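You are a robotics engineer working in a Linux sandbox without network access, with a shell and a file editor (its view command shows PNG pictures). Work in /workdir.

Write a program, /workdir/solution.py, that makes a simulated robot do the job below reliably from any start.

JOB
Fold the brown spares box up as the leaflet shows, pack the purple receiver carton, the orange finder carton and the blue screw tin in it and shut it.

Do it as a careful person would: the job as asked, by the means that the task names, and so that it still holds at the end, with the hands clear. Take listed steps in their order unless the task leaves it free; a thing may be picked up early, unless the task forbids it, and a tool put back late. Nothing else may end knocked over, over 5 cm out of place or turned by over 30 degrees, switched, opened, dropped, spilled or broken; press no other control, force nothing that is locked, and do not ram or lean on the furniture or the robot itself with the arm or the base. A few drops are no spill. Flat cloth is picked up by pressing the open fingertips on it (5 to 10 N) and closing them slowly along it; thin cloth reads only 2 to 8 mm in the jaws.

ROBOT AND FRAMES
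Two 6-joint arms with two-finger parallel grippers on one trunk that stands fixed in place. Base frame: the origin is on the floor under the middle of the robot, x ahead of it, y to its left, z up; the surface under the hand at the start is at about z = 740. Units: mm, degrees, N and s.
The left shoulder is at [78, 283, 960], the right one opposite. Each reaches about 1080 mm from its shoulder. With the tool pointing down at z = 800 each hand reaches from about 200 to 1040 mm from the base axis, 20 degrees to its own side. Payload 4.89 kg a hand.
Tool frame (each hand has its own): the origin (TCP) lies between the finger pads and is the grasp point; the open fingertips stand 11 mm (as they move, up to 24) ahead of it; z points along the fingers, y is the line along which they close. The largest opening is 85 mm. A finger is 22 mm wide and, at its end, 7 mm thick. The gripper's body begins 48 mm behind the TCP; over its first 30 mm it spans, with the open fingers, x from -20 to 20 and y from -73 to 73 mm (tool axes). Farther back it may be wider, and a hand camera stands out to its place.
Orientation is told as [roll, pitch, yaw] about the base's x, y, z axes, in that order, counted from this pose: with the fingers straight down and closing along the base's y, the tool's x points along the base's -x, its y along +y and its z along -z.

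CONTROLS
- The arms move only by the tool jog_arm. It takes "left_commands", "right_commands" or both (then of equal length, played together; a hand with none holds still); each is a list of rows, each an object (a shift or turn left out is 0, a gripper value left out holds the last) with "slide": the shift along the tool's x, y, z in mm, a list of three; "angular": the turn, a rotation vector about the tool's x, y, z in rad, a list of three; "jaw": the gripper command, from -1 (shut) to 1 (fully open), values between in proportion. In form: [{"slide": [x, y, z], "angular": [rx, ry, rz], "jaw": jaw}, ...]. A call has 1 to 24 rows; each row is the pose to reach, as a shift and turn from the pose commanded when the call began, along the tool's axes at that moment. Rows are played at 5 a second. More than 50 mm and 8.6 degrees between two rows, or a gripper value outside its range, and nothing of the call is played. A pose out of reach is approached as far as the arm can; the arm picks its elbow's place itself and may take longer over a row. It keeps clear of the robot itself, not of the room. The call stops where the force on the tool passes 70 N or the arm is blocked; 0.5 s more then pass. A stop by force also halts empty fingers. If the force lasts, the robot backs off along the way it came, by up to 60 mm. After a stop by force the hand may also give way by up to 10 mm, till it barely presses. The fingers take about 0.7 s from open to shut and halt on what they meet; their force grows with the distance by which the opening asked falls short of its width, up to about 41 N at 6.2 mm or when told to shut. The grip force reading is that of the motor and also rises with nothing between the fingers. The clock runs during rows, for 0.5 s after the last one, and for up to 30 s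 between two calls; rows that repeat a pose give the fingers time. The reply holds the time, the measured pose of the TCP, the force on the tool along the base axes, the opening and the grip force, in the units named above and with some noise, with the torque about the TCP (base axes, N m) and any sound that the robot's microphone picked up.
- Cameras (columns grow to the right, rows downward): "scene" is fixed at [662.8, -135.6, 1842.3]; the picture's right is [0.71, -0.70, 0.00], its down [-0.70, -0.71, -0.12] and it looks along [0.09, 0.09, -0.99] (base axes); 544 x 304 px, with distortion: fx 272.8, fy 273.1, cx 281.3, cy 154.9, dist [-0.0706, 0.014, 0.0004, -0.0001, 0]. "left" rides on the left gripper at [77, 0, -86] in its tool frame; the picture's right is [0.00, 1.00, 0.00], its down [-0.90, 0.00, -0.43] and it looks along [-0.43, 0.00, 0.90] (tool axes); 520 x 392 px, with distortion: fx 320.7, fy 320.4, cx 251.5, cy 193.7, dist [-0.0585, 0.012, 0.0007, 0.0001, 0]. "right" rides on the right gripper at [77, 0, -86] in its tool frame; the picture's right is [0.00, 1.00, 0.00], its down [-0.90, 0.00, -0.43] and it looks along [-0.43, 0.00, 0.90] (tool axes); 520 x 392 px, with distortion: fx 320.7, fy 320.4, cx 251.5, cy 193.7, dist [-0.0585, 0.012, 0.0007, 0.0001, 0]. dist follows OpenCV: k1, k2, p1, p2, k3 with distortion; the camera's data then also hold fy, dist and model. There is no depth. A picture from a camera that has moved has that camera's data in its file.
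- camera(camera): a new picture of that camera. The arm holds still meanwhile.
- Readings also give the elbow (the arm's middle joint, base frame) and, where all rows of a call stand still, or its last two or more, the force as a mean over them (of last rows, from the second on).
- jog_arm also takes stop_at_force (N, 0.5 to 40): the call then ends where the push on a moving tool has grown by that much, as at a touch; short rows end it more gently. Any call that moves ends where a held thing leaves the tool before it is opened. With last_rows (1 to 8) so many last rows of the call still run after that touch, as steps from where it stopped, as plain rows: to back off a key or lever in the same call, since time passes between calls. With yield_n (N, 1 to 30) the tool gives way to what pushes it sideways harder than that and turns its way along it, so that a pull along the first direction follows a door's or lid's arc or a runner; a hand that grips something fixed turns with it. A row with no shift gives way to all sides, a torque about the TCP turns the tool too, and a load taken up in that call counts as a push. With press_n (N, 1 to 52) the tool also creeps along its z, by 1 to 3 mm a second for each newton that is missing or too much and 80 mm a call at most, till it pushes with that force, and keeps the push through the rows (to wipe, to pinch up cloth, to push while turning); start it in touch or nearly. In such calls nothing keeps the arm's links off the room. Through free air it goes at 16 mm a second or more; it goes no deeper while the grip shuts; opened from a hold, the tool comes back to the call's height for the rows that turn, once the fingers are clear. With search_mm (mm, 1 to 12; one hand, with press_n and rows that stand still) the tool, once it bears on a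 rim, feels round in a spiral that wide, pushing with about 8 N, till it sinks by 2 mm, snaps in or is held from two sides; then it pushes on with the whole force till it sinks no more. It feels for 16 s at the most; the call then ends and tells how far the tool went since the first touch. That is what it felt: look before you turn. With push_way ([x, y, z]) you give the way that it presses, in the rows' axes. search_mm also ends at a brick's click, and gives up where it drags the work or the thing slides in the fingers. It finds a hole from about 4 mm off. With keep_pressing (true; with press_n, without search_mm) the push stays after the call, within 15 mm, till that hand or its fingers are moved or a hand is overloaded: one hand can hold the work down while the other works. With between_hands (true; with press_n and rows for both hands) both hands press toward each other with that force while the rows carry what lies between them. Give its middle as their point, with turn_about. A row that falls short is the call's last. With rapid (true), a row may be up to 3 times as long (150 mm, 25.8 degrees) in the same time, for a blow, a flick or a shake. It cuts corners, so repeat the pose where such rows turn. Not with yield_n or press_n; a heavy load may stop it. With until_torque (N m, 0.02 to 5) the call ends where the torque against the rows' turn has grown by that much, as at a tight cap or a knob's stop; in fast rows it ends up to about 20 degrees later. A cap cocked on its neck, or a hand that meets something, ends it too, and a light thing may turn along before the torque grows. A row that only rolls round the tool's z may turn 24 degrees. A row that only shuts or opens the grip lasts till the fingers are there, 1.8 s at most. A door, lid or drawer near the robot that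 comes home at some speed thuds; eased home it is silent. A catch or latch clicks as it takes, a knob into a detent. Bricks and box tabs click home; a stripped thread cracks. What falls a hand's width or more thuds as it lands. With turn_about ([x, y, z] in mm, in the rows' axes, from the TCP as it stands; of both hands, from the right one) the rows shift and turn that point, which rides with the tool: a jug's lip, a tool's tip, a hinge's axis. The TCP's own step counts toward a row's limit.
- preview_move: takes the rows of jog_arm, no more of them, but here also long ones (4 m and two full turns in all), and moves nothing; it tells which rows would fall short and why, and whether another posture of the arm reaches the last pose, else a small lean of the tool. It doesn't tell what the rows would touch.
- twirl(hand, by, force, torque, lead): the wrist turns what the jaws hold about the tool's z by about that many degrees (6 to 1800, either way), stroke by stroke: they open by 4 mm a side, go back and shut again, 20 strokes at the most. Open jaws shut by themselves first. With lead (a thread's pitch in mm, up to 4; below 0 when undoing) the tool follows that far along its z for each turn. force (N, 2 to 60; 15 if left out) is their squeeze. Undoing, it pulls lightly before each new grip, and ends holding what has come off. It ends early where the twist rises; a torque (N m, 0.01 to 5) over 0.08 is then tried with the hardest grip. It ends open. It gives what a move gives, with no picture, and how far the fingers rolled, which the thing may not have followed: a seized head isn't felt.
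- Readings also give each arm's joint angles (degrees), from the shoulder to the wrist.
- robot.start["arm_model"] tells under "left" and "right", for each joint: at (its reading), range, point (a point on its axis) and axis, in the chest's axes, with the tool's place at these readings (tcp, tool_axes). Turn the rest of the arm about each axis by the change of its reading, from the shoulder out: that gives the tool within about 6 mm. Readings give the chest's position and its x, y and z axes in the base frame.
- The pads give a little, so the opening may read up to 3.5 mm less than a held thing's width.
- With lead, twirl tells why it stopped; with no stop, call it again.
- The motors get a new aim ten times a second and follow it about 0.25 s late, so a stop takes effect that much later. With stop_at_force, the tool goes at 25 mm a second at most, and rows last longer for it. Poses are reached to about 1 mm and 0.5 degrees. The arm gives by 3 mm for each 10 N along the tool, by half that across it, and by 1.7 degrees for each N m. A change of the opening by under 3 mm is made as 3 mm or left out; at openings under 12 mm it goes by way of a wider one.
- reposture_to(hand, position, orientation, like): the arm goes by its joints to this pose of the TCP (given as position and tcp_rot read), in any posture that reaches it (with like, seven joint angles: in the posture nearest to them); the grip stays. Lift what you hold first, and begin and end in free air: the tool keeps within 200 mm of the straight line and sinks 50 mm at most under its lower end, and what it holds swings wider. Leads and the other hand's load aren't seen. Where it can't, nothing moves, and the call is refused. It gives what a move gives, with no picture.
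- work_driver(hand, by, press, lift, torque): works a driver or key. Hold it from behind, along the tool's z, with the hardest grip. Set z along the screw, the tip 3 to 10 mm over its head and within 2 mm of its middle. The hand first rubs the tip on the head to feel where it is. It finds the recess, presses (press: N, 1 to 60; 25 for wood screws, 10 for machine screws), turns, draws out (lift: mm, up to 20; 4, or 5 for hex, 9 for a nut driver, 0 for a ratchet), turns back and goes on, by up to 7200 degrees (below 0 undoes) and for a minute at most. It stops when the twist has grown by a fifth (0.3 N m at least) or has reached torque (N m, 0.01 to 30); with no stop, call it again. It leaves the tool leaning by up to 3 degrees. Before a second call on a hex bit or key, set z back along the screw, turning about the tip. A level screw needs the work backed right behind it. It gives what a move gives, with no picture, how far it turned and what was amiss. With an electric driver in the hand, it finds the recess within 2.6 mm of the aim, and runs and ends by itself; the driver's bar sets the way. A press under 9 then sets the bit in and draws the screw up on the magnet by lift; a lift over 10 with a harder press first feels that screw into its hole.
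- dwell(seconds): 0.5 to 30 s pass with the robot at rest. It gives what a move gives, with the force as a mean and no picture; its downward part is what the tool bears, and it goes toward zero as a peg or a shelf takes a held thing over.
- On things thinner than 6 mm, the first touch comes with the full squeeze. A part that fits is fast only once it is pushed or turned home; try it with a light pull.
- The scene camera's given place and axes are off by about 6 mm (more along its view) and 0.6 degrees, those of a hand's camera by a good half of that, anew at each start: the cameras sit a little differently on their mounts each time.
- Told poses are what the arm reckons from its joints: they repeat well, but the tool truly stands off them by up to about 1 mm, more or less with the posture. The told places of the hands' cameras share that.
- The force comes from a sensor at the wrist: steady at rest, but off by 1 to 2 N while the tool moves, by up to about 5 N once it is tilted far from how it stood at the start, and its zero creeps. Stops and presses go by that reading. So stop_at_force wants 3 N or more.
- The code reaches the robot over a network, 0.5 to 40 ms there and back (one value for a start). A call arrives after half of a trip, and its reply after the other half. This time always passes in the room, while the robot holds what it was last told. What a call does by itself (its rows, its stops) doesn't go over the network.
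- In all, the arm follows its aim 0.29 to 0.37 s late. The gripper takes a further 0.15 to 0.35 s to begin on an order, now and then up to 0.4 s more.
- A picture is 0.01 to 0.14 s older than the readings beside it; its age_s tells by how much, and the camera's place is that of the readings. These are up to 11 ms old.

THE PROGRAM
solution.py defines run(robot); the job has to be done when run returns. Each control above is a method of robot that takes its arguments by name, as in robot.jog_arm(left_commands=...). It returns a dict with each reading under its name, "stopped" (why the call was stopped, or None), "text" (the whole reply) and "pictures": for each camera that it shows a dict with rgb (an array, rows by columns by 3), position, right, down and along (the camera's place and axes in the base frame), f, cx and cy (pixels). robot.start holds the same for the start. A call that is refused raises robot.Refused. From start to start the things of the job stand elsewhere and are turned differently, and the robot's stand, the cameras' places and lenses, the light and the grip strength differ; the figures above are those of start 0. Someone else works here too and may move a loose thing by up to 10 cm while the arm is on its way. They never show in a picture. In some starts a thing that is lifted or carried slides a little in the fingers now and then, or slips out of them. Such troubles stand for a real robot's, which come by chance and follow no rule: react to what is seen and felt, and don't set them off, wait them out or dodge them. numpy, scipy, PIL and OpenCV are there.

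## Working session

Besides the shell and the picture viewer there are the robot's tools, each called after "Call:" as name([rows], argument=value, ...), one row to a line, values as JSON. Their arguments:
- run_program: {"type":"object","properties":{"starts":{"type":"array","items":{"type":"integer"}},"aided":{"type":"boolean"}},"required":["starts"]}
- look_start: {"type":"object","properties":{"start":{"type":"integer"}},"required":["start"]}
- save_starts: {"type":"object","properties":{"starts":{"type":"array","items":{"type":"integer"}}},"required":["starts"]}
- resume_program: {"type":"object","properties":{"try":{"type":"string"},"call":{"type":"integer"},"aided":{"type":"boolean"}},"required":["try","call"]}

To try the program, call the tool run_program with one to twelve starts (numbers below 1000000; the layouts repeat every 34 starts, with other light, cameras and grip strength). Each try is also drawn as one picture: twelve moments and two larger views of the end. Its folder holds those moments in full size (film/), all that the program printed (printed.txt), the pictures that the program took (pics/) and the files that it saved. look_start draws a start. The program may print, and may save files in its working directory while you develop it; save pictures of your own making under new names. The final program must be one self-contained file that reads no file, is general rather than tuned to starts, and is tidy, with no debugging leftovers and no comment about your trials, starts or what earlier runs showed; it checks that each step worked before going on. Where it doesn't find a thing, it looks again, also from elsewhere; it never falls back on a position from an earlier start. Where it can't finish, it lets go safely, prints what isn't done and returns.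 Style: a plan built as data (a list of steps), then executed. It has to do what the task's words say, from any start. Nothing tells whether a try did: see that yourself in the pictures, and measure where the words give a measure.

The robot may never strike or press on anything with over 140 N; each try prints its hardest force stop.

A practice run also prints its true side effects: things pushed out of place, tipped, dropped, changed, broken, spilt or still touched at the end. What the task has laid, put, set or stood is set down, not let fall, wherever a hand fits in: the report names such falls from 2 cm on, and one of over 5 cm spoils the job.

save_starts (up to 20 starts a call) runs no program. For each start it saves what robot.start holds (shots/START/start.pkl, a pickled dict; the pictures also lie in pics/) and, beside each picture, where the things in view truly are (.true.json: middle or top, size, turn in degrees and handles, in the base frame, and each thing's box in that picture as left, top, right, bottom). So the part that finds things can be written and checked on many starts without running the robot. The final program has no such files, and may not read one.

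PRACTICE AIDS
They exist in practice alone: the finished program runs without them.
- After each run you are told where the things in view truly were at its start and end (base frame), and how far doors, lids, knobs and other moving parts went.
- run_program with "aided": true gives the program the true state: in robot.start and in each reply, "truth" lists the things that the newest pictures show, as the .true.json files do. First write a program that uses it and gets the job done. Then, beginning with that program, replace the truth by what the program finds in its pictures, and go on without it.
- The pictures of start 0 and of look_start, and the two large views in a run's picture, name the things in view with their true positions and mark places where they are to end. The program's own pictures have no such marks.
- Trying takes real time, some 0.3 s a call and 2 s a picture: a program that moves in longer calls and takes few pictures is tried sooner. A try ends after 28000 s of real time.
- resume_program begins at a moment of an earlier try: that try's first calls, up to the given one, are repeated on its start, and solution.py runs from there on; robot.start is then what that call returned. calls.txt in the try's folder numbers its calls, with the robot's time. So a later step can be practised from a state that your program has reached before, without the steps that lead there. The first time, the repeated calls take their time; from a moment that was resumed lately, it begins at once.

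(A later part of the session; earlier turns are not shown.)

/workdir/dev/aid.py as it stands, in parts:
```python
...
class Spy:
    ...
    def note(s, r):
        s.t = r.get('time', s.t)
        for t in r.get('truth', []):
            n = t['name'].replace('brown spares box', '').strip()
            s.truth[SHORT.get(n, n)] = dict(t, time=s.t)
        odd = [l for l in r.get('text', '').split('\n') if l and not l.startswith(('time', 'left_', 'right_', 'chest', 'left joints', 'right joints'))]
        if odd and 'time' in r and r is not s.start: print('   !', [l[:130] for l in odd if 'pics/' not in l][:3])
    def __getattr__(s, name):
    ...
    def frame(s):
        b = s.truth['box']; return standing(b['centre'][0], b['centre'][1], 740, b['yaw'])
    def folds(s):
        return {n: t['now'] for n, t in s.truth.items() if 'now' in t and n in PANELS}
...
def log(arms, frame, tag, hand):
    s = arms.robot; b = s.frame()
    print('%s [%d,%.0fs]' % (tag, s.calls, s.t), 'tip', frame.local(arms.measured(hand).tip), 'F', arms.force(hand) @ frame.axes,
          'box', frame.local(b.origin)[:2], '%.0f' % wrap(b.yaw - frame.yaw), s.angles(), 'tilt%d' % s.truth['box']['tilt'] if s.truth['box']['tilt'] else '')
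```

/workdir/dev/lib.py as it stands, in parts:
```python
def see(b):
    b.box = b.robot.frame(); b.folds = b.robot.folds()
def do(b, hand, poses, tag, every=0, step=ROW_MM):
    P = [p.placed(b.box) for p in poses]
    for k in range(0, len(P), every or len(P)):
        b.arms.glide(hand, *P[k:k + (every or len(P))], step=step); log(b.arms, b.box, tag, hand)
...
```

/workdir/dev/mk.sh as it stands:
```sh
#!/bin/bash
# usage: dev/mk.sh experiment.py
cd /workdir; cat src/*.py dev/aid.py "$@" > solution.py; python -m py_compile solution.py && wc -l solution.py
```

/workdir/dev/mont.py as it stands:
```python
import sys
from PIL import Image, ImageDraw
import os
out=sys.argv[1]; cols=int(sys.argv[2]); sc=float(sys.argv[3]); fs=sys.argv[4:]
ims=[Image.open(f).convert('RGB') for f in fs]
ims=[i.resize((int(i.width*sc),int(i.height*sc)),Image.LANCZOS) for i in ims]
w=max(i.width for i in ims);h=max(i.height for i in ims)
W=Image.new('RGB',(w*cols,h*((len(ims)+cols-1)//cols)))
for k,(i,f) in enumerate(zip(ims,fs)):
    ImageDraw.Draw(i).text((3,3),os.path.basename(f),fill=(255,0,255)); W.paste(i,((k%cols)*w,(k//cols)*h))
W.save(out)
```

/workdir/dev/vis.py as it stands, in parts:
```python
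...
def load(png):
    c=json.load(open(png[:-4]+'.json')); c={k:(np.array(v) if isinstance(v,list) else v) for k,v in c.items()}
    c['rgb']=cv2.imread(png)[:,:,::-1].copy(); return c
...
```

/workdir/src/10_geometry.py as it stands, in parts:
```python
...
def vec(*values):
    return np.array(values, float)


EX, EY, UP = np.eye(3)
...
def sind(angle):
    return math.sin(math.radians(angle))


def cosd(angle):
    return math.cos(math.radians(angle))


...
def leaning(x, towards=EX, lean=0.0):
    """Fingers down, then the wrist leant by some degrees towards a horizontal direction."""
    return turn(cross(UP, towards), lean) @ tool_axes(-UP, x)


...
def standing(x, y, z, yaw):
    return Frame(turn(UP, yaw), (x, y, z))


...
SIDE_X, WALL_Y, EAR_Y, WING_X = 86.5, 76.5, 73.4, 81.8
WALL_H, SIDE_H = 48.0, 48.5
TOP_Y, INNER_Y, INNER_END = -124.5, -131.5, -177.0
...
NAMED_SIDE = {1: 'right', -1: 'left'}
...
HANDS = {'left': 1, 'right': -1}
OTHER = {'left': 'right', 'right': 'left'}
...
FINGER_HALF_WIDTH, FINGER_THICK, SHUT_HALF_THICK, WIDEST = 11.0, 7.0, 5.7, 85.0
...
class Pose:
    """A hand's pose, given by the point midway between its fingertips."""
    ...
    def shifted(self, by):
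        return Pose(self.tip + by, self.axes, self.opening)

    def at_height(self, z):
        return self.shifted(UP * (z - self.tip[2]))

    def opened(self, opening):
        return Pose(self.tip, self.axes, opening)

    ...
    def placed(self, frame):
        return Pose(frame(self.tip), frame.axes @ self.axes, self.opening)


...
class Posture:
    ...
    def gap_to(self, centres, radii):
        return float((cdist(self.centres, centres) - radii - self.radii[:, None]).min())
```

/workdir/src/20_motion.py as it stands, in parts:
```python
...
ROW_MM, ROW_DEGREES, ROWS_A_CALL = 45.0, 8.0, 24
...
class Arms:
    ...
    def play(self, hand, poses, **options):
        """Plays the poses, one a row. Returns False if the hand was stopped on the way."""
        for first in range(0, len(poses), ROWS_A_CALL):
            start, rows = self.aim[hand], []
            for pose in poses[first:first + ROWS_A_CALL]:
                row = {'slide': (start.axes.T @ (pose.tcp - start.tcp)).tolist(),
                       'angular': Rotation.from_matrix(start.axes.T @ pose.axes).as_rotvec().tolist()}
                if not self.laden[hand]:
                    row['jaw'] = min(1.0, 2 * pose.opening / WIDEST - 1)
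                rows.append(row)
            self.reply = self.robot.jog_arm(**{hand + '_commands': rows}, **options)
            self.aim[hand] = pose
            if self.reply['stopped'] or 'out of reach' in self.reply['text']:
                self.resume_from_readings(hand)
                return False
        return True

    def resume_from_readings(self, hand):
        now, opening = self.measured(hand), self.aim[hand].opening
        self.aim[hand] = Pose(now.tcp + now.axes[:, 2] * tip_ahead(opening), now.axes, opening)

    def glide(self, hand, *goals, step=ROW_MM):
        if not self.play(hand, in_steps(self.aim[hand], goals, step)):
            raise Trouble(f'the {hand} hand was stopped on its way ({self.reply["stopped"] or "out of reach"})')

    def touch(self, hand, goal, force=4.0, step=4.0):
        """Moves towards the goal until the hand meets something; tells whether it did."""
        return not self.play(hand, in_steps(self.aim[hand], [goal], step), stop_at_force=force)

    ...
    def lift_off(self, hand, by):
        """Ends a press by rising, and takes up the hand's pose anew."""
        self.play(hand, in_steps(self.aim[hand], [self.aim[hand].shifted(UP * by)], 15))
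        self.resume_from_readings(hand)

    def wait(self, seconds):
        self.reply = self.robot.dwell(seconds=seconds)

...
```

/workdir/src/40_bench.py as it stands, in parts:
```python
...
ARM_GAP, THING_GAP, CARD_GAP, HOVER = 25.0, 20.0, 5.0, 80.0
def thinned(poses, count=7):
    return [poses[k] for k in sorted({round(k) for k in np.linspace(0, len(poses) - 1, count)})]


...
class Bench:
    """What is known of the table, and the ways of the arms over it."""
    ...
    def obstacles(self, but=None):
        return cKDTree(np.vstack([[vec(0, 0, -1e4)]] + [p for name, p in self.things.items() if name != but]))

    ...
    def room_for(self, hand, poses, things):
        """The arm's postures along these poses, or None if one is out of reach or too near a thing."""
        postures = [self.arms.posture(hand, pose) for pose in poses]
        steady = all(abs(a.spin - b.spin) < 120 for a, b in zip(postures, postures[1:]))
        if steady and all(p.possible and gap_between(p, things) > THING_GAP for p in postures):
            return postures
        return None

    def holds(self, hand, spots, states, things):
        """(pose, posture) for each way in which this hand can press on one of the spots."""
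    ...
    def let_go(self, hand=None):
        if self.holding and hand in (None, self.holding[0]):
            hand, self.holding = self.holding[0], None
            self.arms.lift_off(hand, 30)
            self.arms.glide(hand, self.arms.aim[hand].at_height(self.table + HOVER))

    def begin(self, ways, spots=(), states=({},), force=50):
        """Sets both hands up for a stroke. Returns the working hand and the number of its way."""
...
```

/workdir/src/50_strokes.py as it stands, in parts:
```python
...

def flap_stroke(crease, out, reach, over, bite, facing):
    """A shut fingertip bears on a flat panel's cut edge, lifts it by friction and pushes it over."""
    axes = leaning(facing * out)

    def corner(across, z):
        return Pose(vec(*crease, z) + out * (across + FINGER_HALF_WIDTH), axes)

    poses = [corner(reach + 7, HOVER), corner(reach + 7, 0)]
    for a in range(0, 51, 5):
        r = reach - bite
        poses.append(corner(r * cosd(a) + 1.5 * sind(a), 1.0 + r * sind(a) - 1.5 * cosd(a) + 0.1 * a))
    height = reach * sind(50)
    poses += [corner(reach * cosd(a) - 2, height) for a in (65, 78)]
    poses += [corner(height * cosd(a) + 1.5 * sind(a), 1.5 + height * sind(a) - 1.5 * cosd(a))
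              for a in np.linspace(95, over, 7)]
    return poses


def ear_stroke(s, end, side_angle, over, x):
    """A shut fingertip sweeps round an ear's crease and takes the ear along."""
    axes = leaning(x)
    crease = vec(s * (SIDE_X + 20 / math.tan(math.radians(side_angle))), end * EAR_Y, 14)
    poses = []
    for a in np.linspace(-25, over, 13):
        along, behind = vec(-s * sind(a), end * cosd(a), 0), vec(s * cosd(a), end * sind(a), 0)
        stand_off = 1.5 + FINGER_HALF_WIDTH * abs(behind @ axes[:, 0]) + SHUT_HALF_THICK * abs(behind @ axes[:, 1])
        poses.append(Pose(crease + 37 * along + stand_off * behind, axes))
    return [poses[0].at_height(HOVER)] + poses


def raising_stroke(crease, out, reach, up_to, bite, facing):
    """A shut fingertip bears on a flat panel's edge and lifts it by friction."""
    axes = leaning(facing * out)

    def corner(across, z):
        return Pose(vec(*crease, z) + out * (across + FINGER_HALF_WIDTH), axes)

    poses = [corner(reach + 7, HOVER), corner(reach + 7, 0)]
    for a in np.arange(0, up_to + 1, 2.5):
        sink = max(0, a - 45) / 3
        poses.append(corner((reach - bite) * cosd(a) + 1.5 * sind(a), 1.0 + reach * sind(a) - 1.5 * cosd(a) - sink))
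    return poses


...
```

View /tmp/m.png

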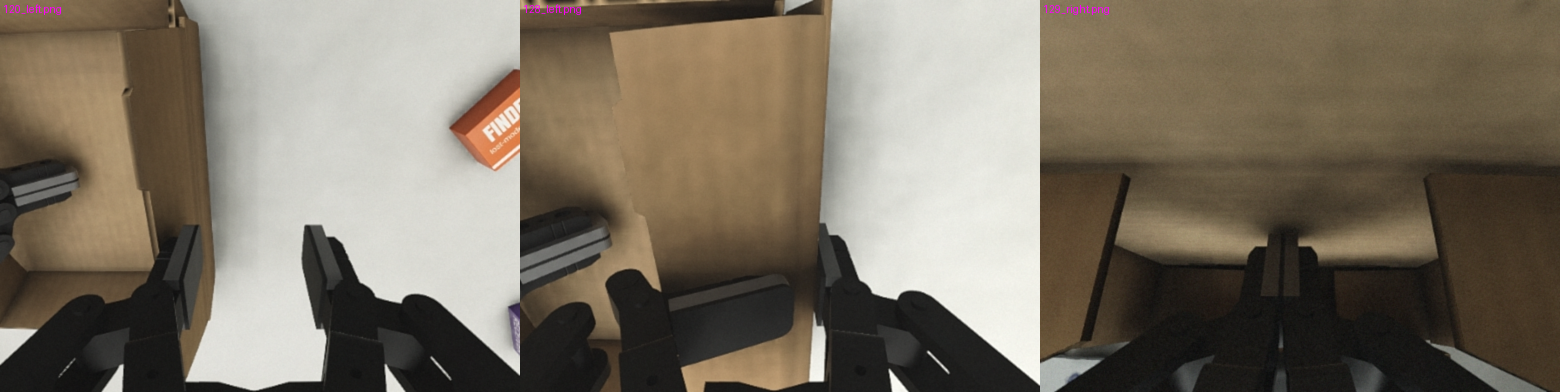

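```bash
cd /workdir; python - <<'E'
p='src/50_strokes.py'; s=open(p).read()
s=s[:s.index("def raising_stroke")]+'''def front_stroke(bite, facing):
    """A shut fingertip lifts the front wall by the inner wall's edge, stands it up and bends the inner wall over."""
    axes, reach = leaning(facing * -EY), -INNER_END - WALL_Y

    def corner(y, z):
        return Pose(vec(0, -WALL_Y + y - FINGER_HALF_WIDTH, z), axes)

    poses = [corner(-reach - 7, HOVER), corner(-reach - 7, 0)]
    for a in np.arange(0, 91, 3):
        sink = max(0, a - 45) / 3.3
        poses.append(corner(-(reach - bite) * cosd(a) - 1.5 * sind(a), 1.0 + reach * sind(a) - 1.5 * cosd(a) - sink))
    poses += [corner(y, 49.5 + z) for y, z in ((10, 38), (22, 35), (34, 30), (44, 23), (53, 14), (60, 2))]
    poses += [corner(7 + 22 + 34 * cosd(b) + 1.5 * sind(b), 49.5 - 34 * sind(b) + 1.5 * cosd(b)) for b in (10, 20, 30, 38)]
    return poses


def rolling_stroke(wall_angle, facing):
    """One pad stands the front wall up and backs it, while the other rolls the inner wall down over the ears."""

    def outer_pad(y, z, lean, opening):
        across = vec(0, cosd(lean), sind(lean))
        return Pose(vec(0, y, z) + across * opening / 2, leaning(facing * EX, -EY, lean), opening)

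    def on_wall(angle, off):
        return -WALL_Y - 40 * cosd(angle) - off * sind(angle), 1.5 + 40 * sind(angle) - off * cosd(angle)

    first = outer_pad(*on_wall(wall_angle, 11), 43, 80)
    poses = [first.shifted(-first.axes[:, 2] * 60), first]
    poses += [outer_pad(*on_wall(a, 1.5), 45, w) for a, w in zip(np.linspace(wall_angle, 92, 6), np.linspace(80, 68, 6))]
    face = -WALL_Y - 0.5
    poses += [outer_pad(face, z, 45, w) for z, w in ((42, 60), (42, 55), (42, 55), (36, 55), (28, 55), (20, 55))]
    for b, lean in ((0, 42), (10, 38), (20, 33), (30, 27), (40, 21), (50, 15), (60, 10), (70, 5), (80, 1)):
        y, z = -WALL_Y + 7 + 31 * cosd(b) + 1.5 * sind(b), 49.5 - 31 * sind(b) + 1.5 * cosd(b)
        poses.append(outer_pad(face, z - (y - face) * sind(lean) / cosd(lean), lean, (y - face) / cosd(lean)))
    return poses
'''
open(p,'w').write(s)
p='src/20_motion.py'; s=open(p).read()
s=s.replace('''            self.aim[hand] = pose
            if self.reply['stopped'] or 'out of reach' in self.reply['text']:
                self.resume_from_readings(hand)
                return False
        return True
''','''            self.aim[hand] = pose
            if self.reply['stopped'] or 'out of reach' in self.reply['text']:
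                self.resume_from_readings(hand)
                return False
        return True
''')
open(p,'w').write(s)
E
cat > dev/e3.py <<'E'
def run(robot):
    robot = Spy(robot); b = Bench(robot); a = b.arms; see(b)
    for h in HANDS: a.aim[h] = a.aim[h].opened(0)
    ways = [front_stroke(3.5, f) for f in (1, -1)]
    hand, k = b.begin(ways, [(0, 45), (0, 30)]); see(b)
    print(hand, k, b.holding[0], b.holding[2], b.holding[1].axes[:, 2] @ b.box.axes)
    w = ways[k]
    b.arms.glide(hand, w[1].placed(b.box).shifted(UP * 5)); b.arms.touch(hand, w[1].placed(b.box).shifted(UP * -6)); log(b.arms, b.box, 'table', hand)
    do(b, hand, w[2:3], 'bite', step=5); do(b, hand, w[3:33], 'lift'); do(b, hand, w[33:39], 'bend'); do(b, hand, w[39:], 'bend', every=2)
    a.wait(12); log(b.arms, b.box, 'wait', hand)
    do(b, hand, [w[-1].shifted(vec(0, 0, 25)), w[-1].shifted(vec(0, -10, 55)), w[-1].shifted(vec(0, -10, 100))], 'back', step=10); see(b)
    ways = [rolling_stroke(b.folds['front'], f) for f in (1, -1)]
    hand, k = b.begin(ways, [(0, 45), (0, 30)]); see(b)
    print(hand, k, b.holding[0], b.holding[2], b.holding[1].axes[:, 2] @ b.box.axes)
    w = ways[k]
    do(b, hand, w[1:8], 'up'); robot.camera(camera=hand)
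    for j in range(8, len(w), 3):
        do(b, hand, w[j:j + 3], 'roll')
    robot.camera(camera=hand); robot.camera(camera=OTHER[hand])
    e = Pose(vec(0, -73, 18), leaning(w[-1].axes[:, 0]), 0)
    do(b, hand, [e] * 5, 'pinch'); print(a.reply[hand + '_opening'], a.reply[hand + '_grasp_force'])
    do(b, hand, [e.opened(30)] * 5, 'open')
    do(b, hand, [e.opened(30).at_height(140)], 'off')
    robot.camera(camera=hand)
    b.let_go(); log(a, b.box, 'end', hand)
E
sed -i "s/if 'pics\/' not in l\]\[:3\])/if 'pics\/' not in l and 'as much as was asked' not in l][:3])/; s/if odd and 'time' in r/if [l for l in odd if 'as much as was asked' not in l] and 'time' in r/" dev/aid.py
dev/mk.sh dev/lib.py dev/e3.py
```

```text
693 solution.py
```

Call:
resume_program(try="018_start19", call=71, aided=true)

```text
start 19: the program crashed; ended at 177 s after 0 calls; force stops 0; side effects: none; picture: runs/020_start19/film.png
truly, at the start (base frame, mm): brown spares box middle [778.0, 56.0, 741.0], turned 178.0 degrees; purple receiver carton middle [867.0, 408.0, 749.0], turned 27.0 degrees; brown spares box inside top [778.0, 54.0, 743.0], turned 178.0 degrees; orange finder carton middle [685.0, 304.0, 749.0], turned 140.0 degrees; blue screw tin middle [878.0, -311.0, 749.0], turned 46.0 degrees; brown spares box right lid wing middle [672.0, -140.0, 741.0], turned to 0.0 degrees (shut 90.0, open 0.0); brown spares box right back ear middle [665.0, -41.0, 741.0], turned to 0.0 degrees (shut 90.0, open 0.0); brown spares box lid middle [772.0, -140.0, 741.0], turned to 0.0 degrees (shut 90.0, open 0.0); brown spares box right side middle [668.0, 59.0, 741.0], turned to 0.0 degrees (shut 90.0, open 0.0); brown spares box back wall middle [775.0, -45.0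, 741.0], turned to -0.0 degrees (shut 90.0, open 0.0); brown spares box lid flap middle [769.0, -231.0, 741.0], turned to 0.0 degrees (shut 90.0, open 0.0); brown spares box right front ear middle [671.0, 162.0, 741.0], turned to -0.0 degrees (shut 90.0, open 0.0); brown spares box inner wall middle [783.0, 211.0, 741.0], turned to 0.0 degrees (shut 90.0, open 0.0); brown spares box left lid wing middle [872.0, -147.0, 741.0], turned to 0.0 degrees (shut 90.0, open 0.0)
truly, at the end (base frame, mm): brown spares box middle [724.0, 39.0, 742.0], turned -179.0 degrees; brown spares box inside top [724.0, 37.0, 743.0], turned -179.0 degrees; orange finder carton middle [685.0, 304.0, 749.0], turned 140.0 degrees; blue screw tin middle [878.0, -311.0, 749.0], turned 46.0 degrees; brown spares box right back ear middle [657.0, -39.0, 772.0], turned to 82.4 degrees (shut 90.0, open 0.0); brown spares box left side middle [818.0, 40.0, 765.0], turned to 72.9 degrees (shut 90.0, open 0.0); brown spares box left front ear middle [789.0, 117.0, 773.0], turned to 82.2 degrees (shut 90.0, open 0.0); brown spares box left back ear middle [793.0, -36.0, 772.0], turned to 83.5 degrees (shut 90.0, open 0.0); brown spares box back wall middle [726.0, -62.0, 742.0], turned to 0.0 degrees (shut 90.0, open 0.0); brown spares box right side middle [630.0, 37.0, 765.0], turned to 72.5 degrees (shut 90.0, open 0.0); brown spares box right front ear middle [657.0, 114.0, 773.0], turned to 84.3 degrees (shut 90.0, open 0.0); brown spares box front wall middle [723.0, 140.0, 742.0], turned to 0.0 degrees (shut 90.0, open 0.0); brown spares box right lid wing middle [627.0, -162.0, 742.0], turned to 0.0 degrees (shut 90.0, open 0.0); brown spares box lid middle [727.0, -157.0, 742.0], turned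 to -0.0 degrees (shut 90.0, open 0.0); brown spares box wall top middle [722.0, 167.0, 742.0], turned to 0.2 degrees (shut 90.0, open 0.0); brown spares box inner wall middle [722.0, 194.0, 742.0], turned to -0.0 degrees (shut 90.0, open 0.0)
truly, parts that move: brown spares box right lid wing turns from 90 (shut) to 0 (open) degrees: 0 at the start, 0 to 0 on the way, 0 at the end; brown spares box right back ear turns from 90 (shut) to 0 (open) degrees: 0 at the start, 0 to 82.4 on the way, 82.4 at the end; brown spares box lid turns from 90 (shut) to 0 (open) degrees: 0 at the start, 0 to 0 on the way, -0 at the end; brown spares box right side turns from 90 (shut) to 0 (open) degrees: 0 at the start, 0 to 72.5 on the way, 72.5 at the end; brown spares box back wall turns from 90 (shut) to 0 (open) degrees: -0 at the start, -0 to -0 on the way, 0 at the end; brown spares box lid flap turns from 90 (shut) to 0 (open) degrees: 0 at the start, 0 to 0 on the way, 0 at the end; brown spares box right front ear turns from 90 (shut) to 0 (open) degrees: -0 at the start, -0 to 84.3 on the way, 84.3 at the end; brown spares box inner wall turns from 90 (shut) to 0 (open) degrees: 0 at the start, 0 to 0 on the way, -0 at the end
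Traceback (most recent call last):
  File "solution.py", line 673, in run
    hand, k = b.begin(ways, [(0, 45), (0, 30)]); see(b)
              ~~~~~~~^^^^^^^^^^^^^^^^^^^^^^^^^^
  File "solution.py", line 536, in begin
    hand, rank, hold = self.cast(ways, spots, states)
                       ~~~~~~~~~^^^^^^^^^^^^^^^^^^^^^
  File "solution.py", line 512, in cast
    raise Trouble('the arms cannot get at the box')
<run_path>.Trouble: the arms cannot get at the box
```

```bash
cd /workdir; python - <<'E'
p='src/50_strokes.py'; s=open(p).read()
a=s.index("def front_stroke"); b=s.index("def rolling_stroke")
s=s[:a]+'''def front_stroke(bite, facing):
    """A shut fingertip lifts the front wall by the inner wall's edge, stands it up and bends the inner wall over."""
    reach = -INNER_END - WALL_Y

    def corner(y, z, lean=0, edge=1):
        across = vec(0, cosd(lean), sind(lean))
        return Pose(vec(0, y - WALL_Y, z) - edge * FINGER_HALF_WIDTH * across, leaning(facing * -EY, -EY, lean))

    poses = [corner(-reach - 7, HOVER), corner(-reach - 7, 0)]
    for a in np.arange(0, 91, 3):
        sink = max(0, a - 45) / 3.7
        poses.append(corner(-(reach - bite) * cosd(a) - 1.5 * sind(a), 1.0 + reach * sind(a) - 1.5 * cosd(a) - sink))
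    poses += [corner(42 * sind(a), 49.5 + 42 * cosd(a), a / 3) for a in (12, 24, 36, 48)]
    poses += [corner(y, 49.5 + z, 22, -1) for y, z in ((22, 16), (31, 9), (38, 2))]
    poses += [corner(7 + 34 * cosd(b) + 1.5 * sind(b), 49.5 - 34 * sind(b) + 1.5 * cosd(b), 22, -1)
              for b in (10, 20, 30, 38)]
    return poses


'''+s[b:]
open(p,'w').write(s)
E
cat > /tmp/t.py <<'E'
import glob,pickle,time
exec(''.join(open(f).read() for f in sorted(glob.glob('/workdir/src/*.py'))))
class R: start=pickle.load(open('/workdir/shots/19/start.pkl','rb'))
b=Bench(R); b.box=standing(724,39,740,-179); b.folds={'left side':73,'right side':73,'left front ear':83,'right front ear':83,'left back ear':83,'right back ear':83}
th=b.obstacles()
for name,ways in (('front',[front_stroke(3.5,f) for f in (1,-1)]),('roll',[rolling_stroke(50,f) for f in (1,-1)])):
  for spot in [(0,45),(0,30),(0,10),(40,30),(-40,30),(50,10),(-50,10)]:
    H=b.holds('right',[spot],[{}],th); out=[]
    for w in ways:
        P=b.room_for('left',[p.placed(b.box) for p in thinned(w)],th)
        if P and H:
            C,Rr=np.vstack([p.centres for p in P]), np.hstack([p.radii for p in P])
            g,h=max(((q.gap_to(C,Rr),p) for p,q in H),key=lambda t:t[0]); out.append((round(g),np.round(h.axes[:,2]@b.box.axes,1)))
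    print(name,spot,len(H),out)
E
python /tmp/t.py
```

```text
front (0, 45) 39 [(56, array([-0. , -0.5, -0.9])), (32, array([-0. , -0.5, -0.9]))]
front (0, 30) 40 [(42, array([-0. , -0.5, -0.9])), (19, array([-0. , -0.5, -0.9]))]
front (0, 10) 48 [(33, array([-0. , -0.7, -0.7])), (28, array([-0. , -0.7, -0.7]))]
front (40, 30) 35 [(53, array([-0.2, -0.4, -0.9])), (35, array([-0.2, -0.4, -0.9]))]
front (-40, 30) 34 [(53, array([ 0.2, -0.4, -0.9])), (35, array([ 0.2, -0.4, -0.9]))]
front (50, 10) 36 [(39, array([-0. , -0.5, -0.9])), (25, array([-0. , -0.5, -0.9]))]
front (-50, 10) 36 [(39, array([-0. , -0.5, -0.9])), (25, array([-0. , -0.5, -0.9]))]
roll (0, 45) 39 [(51, array([-0. , -0.5, -0.9]))]
roll (0, 30) 40 [(38, array([-0. , -0.5, -0.9]))]
roll (0, 10) 48 [(42, array([-0. , -0.7, -0.7]))]
roll (40, 30) 35 [(51, array([-0.2, -0.4, -0.9]))]
roll (-40, 30) 34 [(51, array([ 0.2, -0.4, -0.9]))]
roll (50, 10) 36 [(39, array([-0. , -0.5, -0.9]))]
roll (-50, 10) 36 [(39, array([-0. , -0.5, -0.9]))]
```

```bash
cd /workdir; sed -i "s/w\[33:39\], 'bend'); do(b, hand, w\[39:\], 'bend', every=2)/w[33:37], 'bend'); do(b, hand, w[37:], 'bend', every=3)/" dev/e3.py; dev/mk.sh dev/lib.py dev/e3.py
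```

```text
696 solution.py
```

Call:
resume_program(try="018_start19", call=71, aided=true)

```text
start 19: the program crashed; ended at 233 s after 27 calls; force stops 0; side effects: pz box is still touched; pz box front is still touched; pz box inner is still touched; picture: runs/021_start19/film.png
truly, at the start (base frame, mm): brown spares box middle [778.0, 56.0, 741.0], turned 178.0 degrees; purple receiver carton middle [867.0, 408.0, 749.0], turned 27.0 degrees; brown spares box inside top [778.0, 54.0, 743.0], turned 178.0 degrees; orange finder carton middle [685.0, 304.0, 749.0], turned 140.0 degrees; blue screw tin middle [878.0, -311.0, 749.0], turned 46.0 degrees; brown spares box right lid wing middle [672.0, -140.0, 741.0], turned to 0.0 degrees (shut 90.0, open 0.0); brown spares box right back ear middle [665.0, -41.0, 741.0], turned to 0.0 degrees (shut 90.0, open 0.0); brown spares box lid middle [772.0, -140.0, 741.0], turned to 0.0 degrees (shut 90.0, open 0.0); brown spares box right side middle [668.0, 59.0, 741.0], turned to 0.0 degrees (shut 90.0, open 0.0); brown spares box back wall middle [775.0, -45.0, 741.0], turned to -0.0 degrees (shut 90.0, open 0.0); brown spares box lid flap middle [769.0, -231.0, 741.0], turned to 0.0 degrees (shut 90.0, open 0.0); brown spares box right front ear middle [671.0, 162.0, 741.0], turned to -0.0 degrees (shut 90.0, open 0.0); brown spares box inner wall middle [783.0, 211.0, 741.0], turned to 0.0 degrees (shut 90.0, open 0.0); brown spares box left lid wing middle [872.0, -147.0, 741.0], turned to 0.0 degrees (shut 90.0, open 0.0)
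truly, at the end (base frame, mm): brown spares box middle [727.0, 40.0, 741.0], turned -178.0 degrees; purple receiver carton middle [867.0, 408.0, 749.0], turned 27.0 degrees; brown spares box inside top [727.0, 38.0, 743.0], turned -178.0 degrees; blue screw tin middle [878.0, -311.0, 749.0], turned 46.0 degrees; brown spares box wall top middle [725.0, 111.0, 790.0], turned to 86.2 degrees (shut 90.0, open 0.0); brown spares box inner wall middle [726.0, 84.0, 788.0], turned to 7.3 degrees (shut 90.0, open 0.0); brown spares box front wall middle [725.0, 115.0, 766.0], turned to 91.6 degrees (shut 90.0, open 0.0); brown spares box back wall middle [730.0, -61.0, 741.0], turned to 0.0 degrees (shut 90.0, open 0.0); brown spares box right back ear middle [670.0, -39.0, 765.0], turned to 82.3 degrees (shut 90.0, open 0.0); brown spares box left back ear middle [788.0, -35.0, 765.0], turned to 83.4 degrees (shut 90.0, open 0.0); brown spares box left front ear middle [787.0, 99.0, 765.0], turned to 122.5 degrees (shut 90.0, open 0.0); brown spares box right front ear middle [664.0, 94.0, 765.0], turned to 124.6 degrees (shut 90.0, open 0.0); brown spares box right side middle [641.0, 37.0, 766.0], turned to 91.6 degrees (shut 90.0, open 0.0); brown spares box left side middle [813.0, 42.0, 766.0], turned to 91.4 degrees (shut 90.0, open 0.0); brown spares box lid middle [732.0, -157.0, 741.0], turned to -0.0 degrees (shut 90.0, open 0.0); brown spares box right lid wing middle [632.0, -162.0, 742.0], turned to 0.0 degrees (shut 90.0, open 0.0)
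truly, parts that move: brown spares box right lid wing turns from 90 (shut) to 0 (open) degrees: 0 at the start, 0 to 0 on the way, 0 at the end; brown spares box right back ear turns from 90 (shut) to 0 (open) degrees: 0 at the start, 0 to 82.4 on the way, 82.3 at the end; brown spares box lid turns from 90 (shut) to 0 (open) degrees: 0 at the start, 0 to 0 on the way, -0 at the end; brown spares box right side turns from 90 (shut) to 0 (open) degrees: 0 at the start, 0 to 91.7 on the way, 91.6 at the end; brown spares box back wall turns from 90 (shut) to 0 (open) degrees: -0 at the start, -0 to -0 on the way, 0 at the end; brown spares box lid flap turns from 90 (shut) to 0 (open) degrees: 0 at the start, 0 to 0 on the way, 0 at the end; brown spares box right front ear turns from 90 (shut) to 0 (open) degrees: -0 at the start, -0 to 169.9 on the way, 124.6 at the end; brown spares box inner wall turns from 90 (shut) to 0 (open) degrees: 0 at the start, 0 to 13.1 on the way, 7.3 at the end
d [13,202s] tip [  0.2 -29.3  58.9] F [ 8.4 -3.2 41.9] box [-1.  0.] 0 front=105 inner=10 lbe=83 lfe=149 ls=71 rbe=82 rfe=150 rs=70 top=54 
bend [14,203s] tip [  0.1 -29.3  58.7] F [12.   1.8 50.2] box [-1.  0.] 0 front=105 inner=10 lbe=83 lfe=150 ls=71 rbe=82 rfe=150 rs=70 top=56 
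wait [15,216s] tip [  0.4 -30.6  35.8] F [ 4.5  1.  23.4] box [-2.  0.] 0 front=103 inner=8 lbe=83 lfe=170 ls=70 rbe=82 rfe=170 rs=70 top=107 
back [16,219s] tip [  1.1 -41.1 133.9] F [-0.  -0.8 -0.4] box [-2.  0.] 1 front=60 inner=1 lbe=83 lfe=101 ls=70 rbe=82 rfe=101 rs=70 top=62 
left 0 right (np.float64(-0.0), np.float64(45.0)) [-0.3 -0.4 -0.9]
up [18,224s] tip [  0.9 -53.9  65.5] F [ 2.2 -3.7  1.4] box [0. 0.] 0 front=89 inner=1 lbe=83 lfe=108 ls=71 rbe=82 rfe=109 rs=70 top=57 
roll [20,226s] tip [  0.6 -58.2  61.6] F [-0.4 -1.1  1.1] box [0. 0.] 0 front=90 lbe=83 lfe=108 ls=72 rbe=82 rfe=108 rs=71 top=54 
roll [21,227s] tip [  0.6 -58.   41.1] F [-0.1 -0.4  5.8] box [0. 0.] 0 front=91 inner=3 lbe=83 lfe=108 ls=79 rbe=82 rfe=119 rs=78 top=71 
roll [22,229s] tip [  0.  -58.1  34.8] F [ 1.3 -0.5 12.6] box [0. 0.] 0 front=91 inner=7 lbe=83 lfe=108 ls=92 rbe=82 rfe=126 rs=92 top=87 
roll [23,230s] tip [  0.2 -58.1  41.5] F [ 8.6  6.5 35.4] box [0. 0.] 0 front=91 inner=8 lbe=83 lfe=108 ls=92 rbe=82 rfe=126 rs=92 top=86 
roll [24,231s] tip [  0.  -58.9  46.1] F [ 9.6 17.4 50.1] box [0. 0.] 0 front=91 inner=10 lbe=83 lfe=108 ls=92 rbe=82 rfe=125 rs=92 top=85 
   ! ['stopped in row 4 (left hand): the held thing left the tool; the commanded pose is now the measured one']
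Traceback (most recent call last):
  File "solution.py", line 692, in run
    do(b, hand, [e] * 5, 'pinch'); print(a.reply[hand + '_opening'], a.reply[hand + '_grasp_force'])
    ~~^^^^^^^^^^^^^^^^^^^^^^^^^^^
  File "solution.py", line 653, in do
    b.arms.glide(hand, *P[k:k + (every or len(P))], step=step); log(b.arms, b.box, tag, hand)
    ~~~~~~~~~~~~^^^^^^^^^^^^^^^^^^^^^^^^^^^^^^^^^^^^^^^^^^^^^^
  File "solution.py", line 336, in glide
    raise Trouble(f'the {hand} hand was stopped on its way ({self.reply["stopped"] or "out of reach"})')
<run_path>.Trouble: the left hand was stopped on its way (stopped in row 4 (left hand): the held thing left the tool; the commanded pose is now the measured one)
```

```bash
cd /workdir; head -12 runs/021_start19/printed.txt | cut -c1-170; python dev/mont.py /tmp/m.png 3 1 $(ls runs/021_start19/pics/*.png | tail -3)
```

```text
left 0 right (np.float64(-0.0), np.float64(45.0)) [-0.2 -0.4 -0.9]
table [7,190s] tip [  -0.4 -194.9    0.6] F [-0.2  0.5  0.6] box [0. 0.] 0 lbe=84 lfe=82 ls=73 rbe=82 rfe=84 rs=72 
bite [8,191s] tip [  -0.3 -188.6    0.4] F [  1.  -10.3   2.8] box [0. 0.] 0 lbe=84 lfe=82 ls=73 rbe=82 rfe=84 rs=72 
lift [10,198s] tip [  0.9 -89.5  89. ] F [ 0.4 -2.   0.5] box [-1.  0.] 0 front=84 inner=6 lbe=83 lfe=88 ls=73 rbe=82 rfe=88 rs=72 top=8 
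bend [11,200s] tip [  0.5 -55.3  76.2] F [ 0.9 -2.2  5.3] box [-1.  0.] 0 front=97 inner=13 lbe=83 lfe=118 ls=72 rbe=82 rfe=118 rs=72 top=25 
bend [12,201s] tip [  0.5 -30.2  59.8] F [ 0.5 -5.8  6.7] box [-1.  0.] 0 front=104 inner=11 lbe=83 lfe=148 ls=70 rbe=82 rfe=148 rs=70 top=53 
bend [13,202s] tip [  0.2 -29.3  58.9] F [ 8.4 -3.2 41.9] box [-1.  0.] 0 front=105 inner=10 lbe=83 lfe=149 ls=71 rbe=82 rfe=150 rs=70 top=54 
bend [14,203s] tip [  0.1 -29.3  58.7] F [12.   1.8 50.2] box [-1.  0.] 0 front=105 inner=10 lbe=83 lfe=150 ls=71 rbe=82 rfe=150 rs=70 top=56 
wait [15,216s] tip [  0.4 -30.6  35.8] F [ 4.5  1.  23.4] box [-2.  0.] 0 front=103 inner=8 lbe=83 lfe=170 ls=70 rbe=82 rfe=170 rs=70 top=107 
back [16,219s] tip [  1.1 -41.1 133.9] F [-0.  -0.8 -0.4] box [-2.  0.] 1 front=60 inner=1 lbe=83 lfe=101 ls=70 rbe=82 rfe=101 rs=70 top=62 
left 0 right (np.float64(-0.0), np.float64(45.0)) [-0.3 -0.4 -0.9]
up [18,224s] tip [  0.9 -53.9  65.5] F [ 2.2 -3.7  1.4] box [0. 0.] 0 front=89 inner=1 lbe=83 lfe=108 ls=71 rbe=82 rfe=109 rs=70 top=57 
```

View /tmp/m.png

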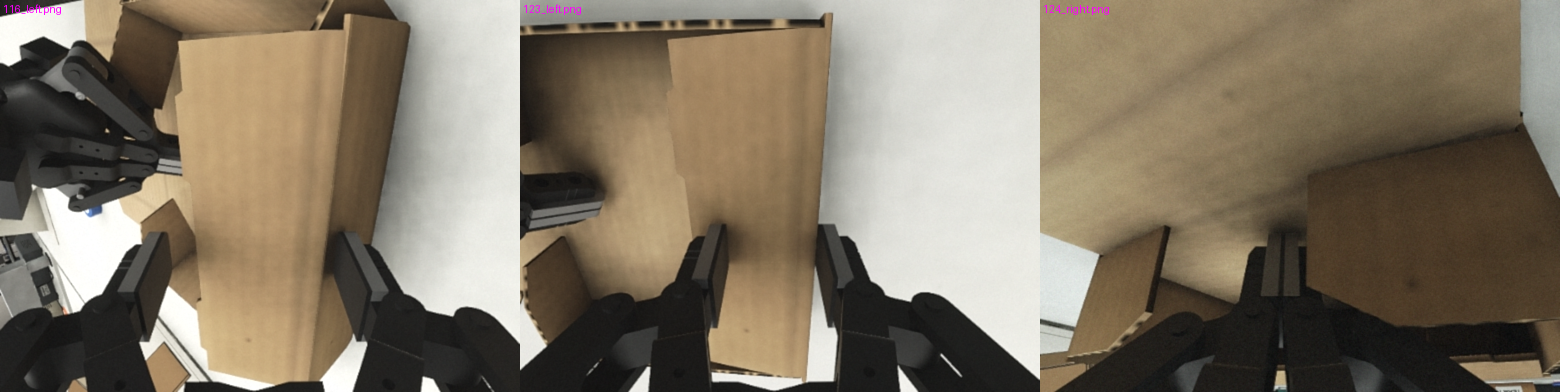

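```bash
cd /workdir; head -16 runs/018_start19/calls.txt | tr '\n' ';'
cat > dev/lib.py <<'E'
def see(b):
    b.box = b.robot.frame(); b.folds = b.robot.folds()
def do(b, hand, poses, tag, every=0, step=ROW_MM):
    P = [p.placed(b.box) for p in poses]
    for k in range(0, len(P), every or len(P)):
        b.arms.glide(hand, *P[k:k + (every or len(P))], step=step); log(b.arms, b.box, tag, hand)
def start(robot):
    robot = Spy(robot); b = Bench(robot); see(b)
    for h in HANDS:
        if b.arms.aim[h].opening < 3: b.arms.aim[h] = b.arms.aim[h].opened(0)
    return robot, b, b.arms
def table(b, hand, p):
    b.arms.glide(hand, p.placed(b.box).shifted(UP * 5)); b.arms.touch(hand, p.placed(b.box).shifted(UP * -3))
def side(b, s, over, wait):
    name = NAMED_SIDE[s] + ' side'
    ways = [flap_stroke((s * SIDE_X, 0), s * EX, SIDE_H, over, 8, f) for f in (1, -1)]
    hand, k = b.begin(ways, [(-s * 25, 0), (-s * 50, 0)], [{name: 90}, {name: 140}]); see(b)
    w = ways[k]; table(b, hand, w[1])
    do(b, hand, w[2:3], 'bite', step=5); do(b, hand, w[3:-2], 'lift'); do(b, hand, w[-2:], 'push', every=1)
    b.arms.wait(wait); log(b.arms, b.box, 'wait', hand)
    do(b, hand, w[-2:14:-2] + [w[15].shifted(s * EX * 20), w[15].shifted(s * EX * 20).at_height(HOVER)], 'back'); see(b)
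def ear(b, s, e, over):
    name = NAMED_SIDE[s] + (' front ear' if e < 0 else ' back ear')
    ways = [ear_stroke(s, e, b.folds[NAMED_SIDE[s] + ' side'], over, x) for x in (EX, -EX, EY, -EY)]
    hand, k = b.begin(ways, [(-s * 25, 0), (-s * 50, 0)], [{name: 90}, {name: 160}]); see(b)
    w = ways[k]
    do(b, hand, w[1:], name)
    do(b, hand, w[-2:6:-1] + [w[7].at_height(HOVER)], 'back'); see(b)
E
sed -i 's/np.linspace(-25, over, 13)/np.linspace(-40, over, 13)/' src/50_strokes.py
cat > dev/e2.py <<'E'
def run(robot):
    robot, b, a = start(robot); robot.camera(camera='scene'); see(b)
    side(b, 1, 160, 20); side(b, -1, 170, 20)
    ear(b, -1, -1, 160); ear(b, 1, -1, 160); ear(b, 1, 1, 160); ear(b, -1, 1, 160)
    b.let_go()
E
dev/mk.sh dev/lib.py dev/e2.py
```

```text
1 2.0 s jog_arm;2 2.1 s camera;3 5.5 s jog_arm;4 7.4 s jog_arm;5 9.7 s jog_arm;6 12.1 s jog_arm;7 13.3 s jog_arm;8 16.0 s jog_arm;9 16.0 s camera;10 19.6 s jog_arm;11 20.6 s jog_arm;12 21.9 s jog_arm;13 24.2 s jog_arm;14 27.5 s jog_arm;15 28.5 s jog_arm;16 29.7 s jog_arm;680 solution.py
```

Call:
resume_program(try="018_start19", call=9, aided=true)

```text
start 19: the program crashed; ended at 59 s after 14 calls; force stops 0; side effects: pz box is still touched; picture: runs/022_start19/film.png
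truly, at the start (base frame, mm): brown spares box middle [778.0, 56.0, 741.0], turned 178.0 degrees; purple receiver carton middle [867.0, 408.0, 749.0], turned 27.0 degrees; brown spares box inside top [778.0, 54.0, 743.0], turned 178.0 degrees; orange finder carton middle [685.0, 304.0, 749.0], turned 140.0 degrees; blue screw tin middle [878.0, -311.0, 749.0], turned 46.0 degrees; brown spares box right lid wing middle [672.0, -140.0, 741.0], turned to 0.0 degrees (shut 90.0, open 0.0); brown spares box right back ear middle [665.0, -41.0, 741.0], turned to 0.0 degrees (shut 90.0, open 0.0); brown spares box lid middle [772.0, -140.0, 741.0], turned to 0.0 degrees (shut 90.0, open 0.0); brown spares box right side middle [668.0, 59.0, 741.0], turned to 0.0 degrees (shut 90.0, open 0.0); brown spares box back wall middle [775.0, -45.0, 741.0], turned to -0.0 degrees (shut 90.0, open 0.0); brown spares box lid flap middle [769.0, -231.0, 741.0], turned to 0.0 degrees (shut 90.0, open 0.0); brown spares box right front ear middle [671.0, 162.0, 741.0], turned to -0.0 degrees (shut 90.0, open 0.0); brown spares box inner wall middle [783.0, 211.0, 741.0], turned to 0.0 degrees (shut 90.0, open 0.0); brown spares box left lid wing middle [872.0, -147.0, 741.0], turned to 0.0 degrees (shut 90.0, open 0.0)
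truly, at the end (base frame, mm): brown spares box middle [725.0, 38.0, 741.0], turned -180.0 degrees; purple receiver carton middle [867.0, 408.0, 749.0], turned 27.0 degrees; brown spares box inside top [725.0, 36.0, 743.0], turned -180.0 degrees; orange finder carton middle [685.0, 304.0, 749.0], turned 140.0 degrees; blue screw tin middle [878.0, -311.0, 749.0], turned 46.0 degrees; brown spares box left side middle [835.0, 38.0, 742.0], turned to 0.0 degrees (shut 90.0, open 0.0); brown spares box right side middle [638.0, 38.0, 766.0], turned to 90.8 degrees (shut 90.0, open 0.0); brown spares box left front ear middle [835.0, 140.0, 742.0], turned to 0.0 degrees (shut 90.0, open 0.0); brown spares box front wall middle [724.0, 139.0, 742.0], turned to 0.0 degrees (shut 90.0, open 0.0); brown spares box right back ear middle [627.0, -60.0, 766.0], turned to -26.5 degrees (shut 90.0, open 0.0); brown spares box right front ear middle [625.0, 137.0, 766.0], turned to -26.5 degrees (shut 90.0, open 0.0); brown spares box left back ear middle [835.0, -62.0, 742.0], turned to 0.0 degrees (shut 90.0, open 0.0); brown spares box wall top middle [724.0, 166.0, 742.0], turned to -0.0 degrees (shut 90.0, open 0.0); brown spares box back wall middle [725.0, -63.0, 742.0], turned to 0.0 degrees (shut 90.0, open 0.0); brown spares box inner wall middle [724.0, 193.0, 742.0], turned to -0.0 degrees (shut 90.0, open 0.0); brown spares box left lid wing middle [825.0, -161.0, 742.0], turned to 0.0 degrees (shut 90.0, open 0.0)
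truly, parts that move: brown spares box right lid wing turns from 90 (shut) to 0 (open) degrees: 0 at the start, 0 to 0 on the way, 0 at the end; brown spares box right back ear turns from 90 (shut) to 0 (open) degrees: 0 at the start, -49.5 to 0.1 on the way, -26.5 at the end; brown spares box lid turns from 90 (shut) to 0 (open) degrees: 0 at the start, 0 to 0 on the way, 0 at the end; brown spares box right side turns from 90 (shut) to 0 (open) degrees: 0 at the start, 0 to 151.9 on the way, 90.8 at the end; brown spares box back wall turns from 90 (shut) to 0 (open) degrees: -0 at the start, -0 to -0 on the way, 0 at the end; brown spares box lid flap turns from 90 (shut) to 0 (open) degrees: 0 at the start, 0 to 0 on the way, 0 at the end; brown spares box right front ear turns from 90 (shut) to 0 (open) degrees: -0 at the start, -49.5 to -0 on the way, -26.5 at the end; brown spares box inner wall turns from 90 (shut) to 0 (open) degrees: 0 at the start, 0 to 0 on the way, -0 at the end
bite [9,31s] tip [143.    0.6  -1.8] F [14.   0.5  0.7] box [-3. -0.] 0  
lift [10,35s] tip [70.5  0.7 29.1] F [1.8 0.  3.6] box [-3. -0.] 0 rs=133 
push [11,36s] tip [67.5  0.7 25.9] F [8.3 2.5 9.3] box [-3. -0.] 0 rbe=-9 rfe=-9 rs=140 
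push [12,37s] tip [64.9  0.5 23. ] F [11.3  4.1 15.2] box [-3. -0.] 0 rbe=-23 rfe=-23 rs=146 
wait [13,57s] tip [62.6  0.6 19.8] F [4.2 1.9 9.1] box [-4. -0.] 0 rbe=-50 rfe=-50 rs=152 
back [14,59s] tip [115.8   0.1  79.7] F [ 0.1  0.1 -0.5] box [-4. -0.] 0 rbe=-26 rfe=-26 rs=91 
Traceback (most recent call last):
  File "solution.py", line 678, in run
    side(b, 1, 160, 20); side(b, -1, 170, 20)
                         ~~~~^^^^^^^^^^^^^^^^
  File "solution.py", line 664, in side
    hand, k = b.begin(ways, [(-s * 25, 0), (-s * 50, 0)], [{name: 90}, {name: 140}]); see(b)
              ~~~~~~~^^^^^^^^^^^^^^^^^^^^^^^^^^^^^^^^^^^^^^^^^^^^^^^^^^^^^^^^^^^^^^^
  File "solution.py", line 536, in begin
    hand, rank, hold = self.cast(ways, spots, states)
                       ~~~~~~~~~^^^^^^^^^^^^^^^^^^^^^
  File "solution.py", line 512, in cast
    raise Trouble('the arms cannot get at the box')
<run_path>.Trouble: the arms cannot get at the box
```

```bash
cd /workdir; python - <<'E'
p='src/50_strokes.py'; s=open(p).read()
a=s.index("def flap_stroke"); b=s.index("def ear_stroke")
s=s[:a]+'''def flap_stroke(crease, out, reach, over, bite, facing, final_lean):
    """A shut fingertip bears on a flat panel's cut edge, lifts it by friction and pushes it over."""

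    def corner(across, z, lean=0):
        offset = FINGER_HALF_WIDTH * (out * cosd(lean) - UP * sind(lean))
        return Pose(vec(*crease, z) + out * across + offset, leaning(facing * out, out, lean))

    poses = [corner(reach + 7, HOVER), corner(reach + 7, 0)]
    for a in range(0, 51, 5):
        r = reach - bite
        poses.append(corner(r * cosd(a) + 1.5 * sind(a), 1.0 + r * sind(a) - 1.5 * cosd(a) + 0.12 * a))
    height = reach * sind(50)
    poses += [corner(reach * cosd(a) - 2, height) for a in (65, 78)]
    poses += [corner(height * cosd(a) + 1.5 * sind(a), 1.5 + height * sind(a) - 1.5 * cosd(a), lean)
              for a, lean in zip(np.linspace(95, over, 7), np.minimum(np.arange(7) * 5, final_lean))]
    return poses


'''+s[b:]
open(p,'w').write(s)
p='dev/lib.py'; s=open(p).read()
s=s.replace("over, 8, f) for f in (1, -1)]","over, 9, f, l) for l in (0, 12) for f in (1, -1)]").replace("[(-s * 25, 0), (-s * 50, 0)]","[(-s * x, y) for x in (25, 50) for y in (0, -40, 40)]")
open(p,'w').write(s)
E
cat > dev/e2.py <<'E'
def run(robot):
    robot, b, a = start(robot); robot.camera(camera='scene'); see(b)
    a.lift_off('left', 30); a.glide('left', a.aim['left'].at_height(820))
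    side(b, -1, 163, 20)
    ear(b, -1, -1, 160); ear(b, 1, -1, 160); ear(b, 1, 1, 160); ear(b, -1, 1, 160)
    b.let_go()
E
dev/mk.sh dev/lib.py dev/e2.py; tail -3 runs/022_start19/calls.txt
```

```text
681 solution.py
21 36.8 s jog_arm
22 57.3 s dwell
23 58.9 s jog_arm
```

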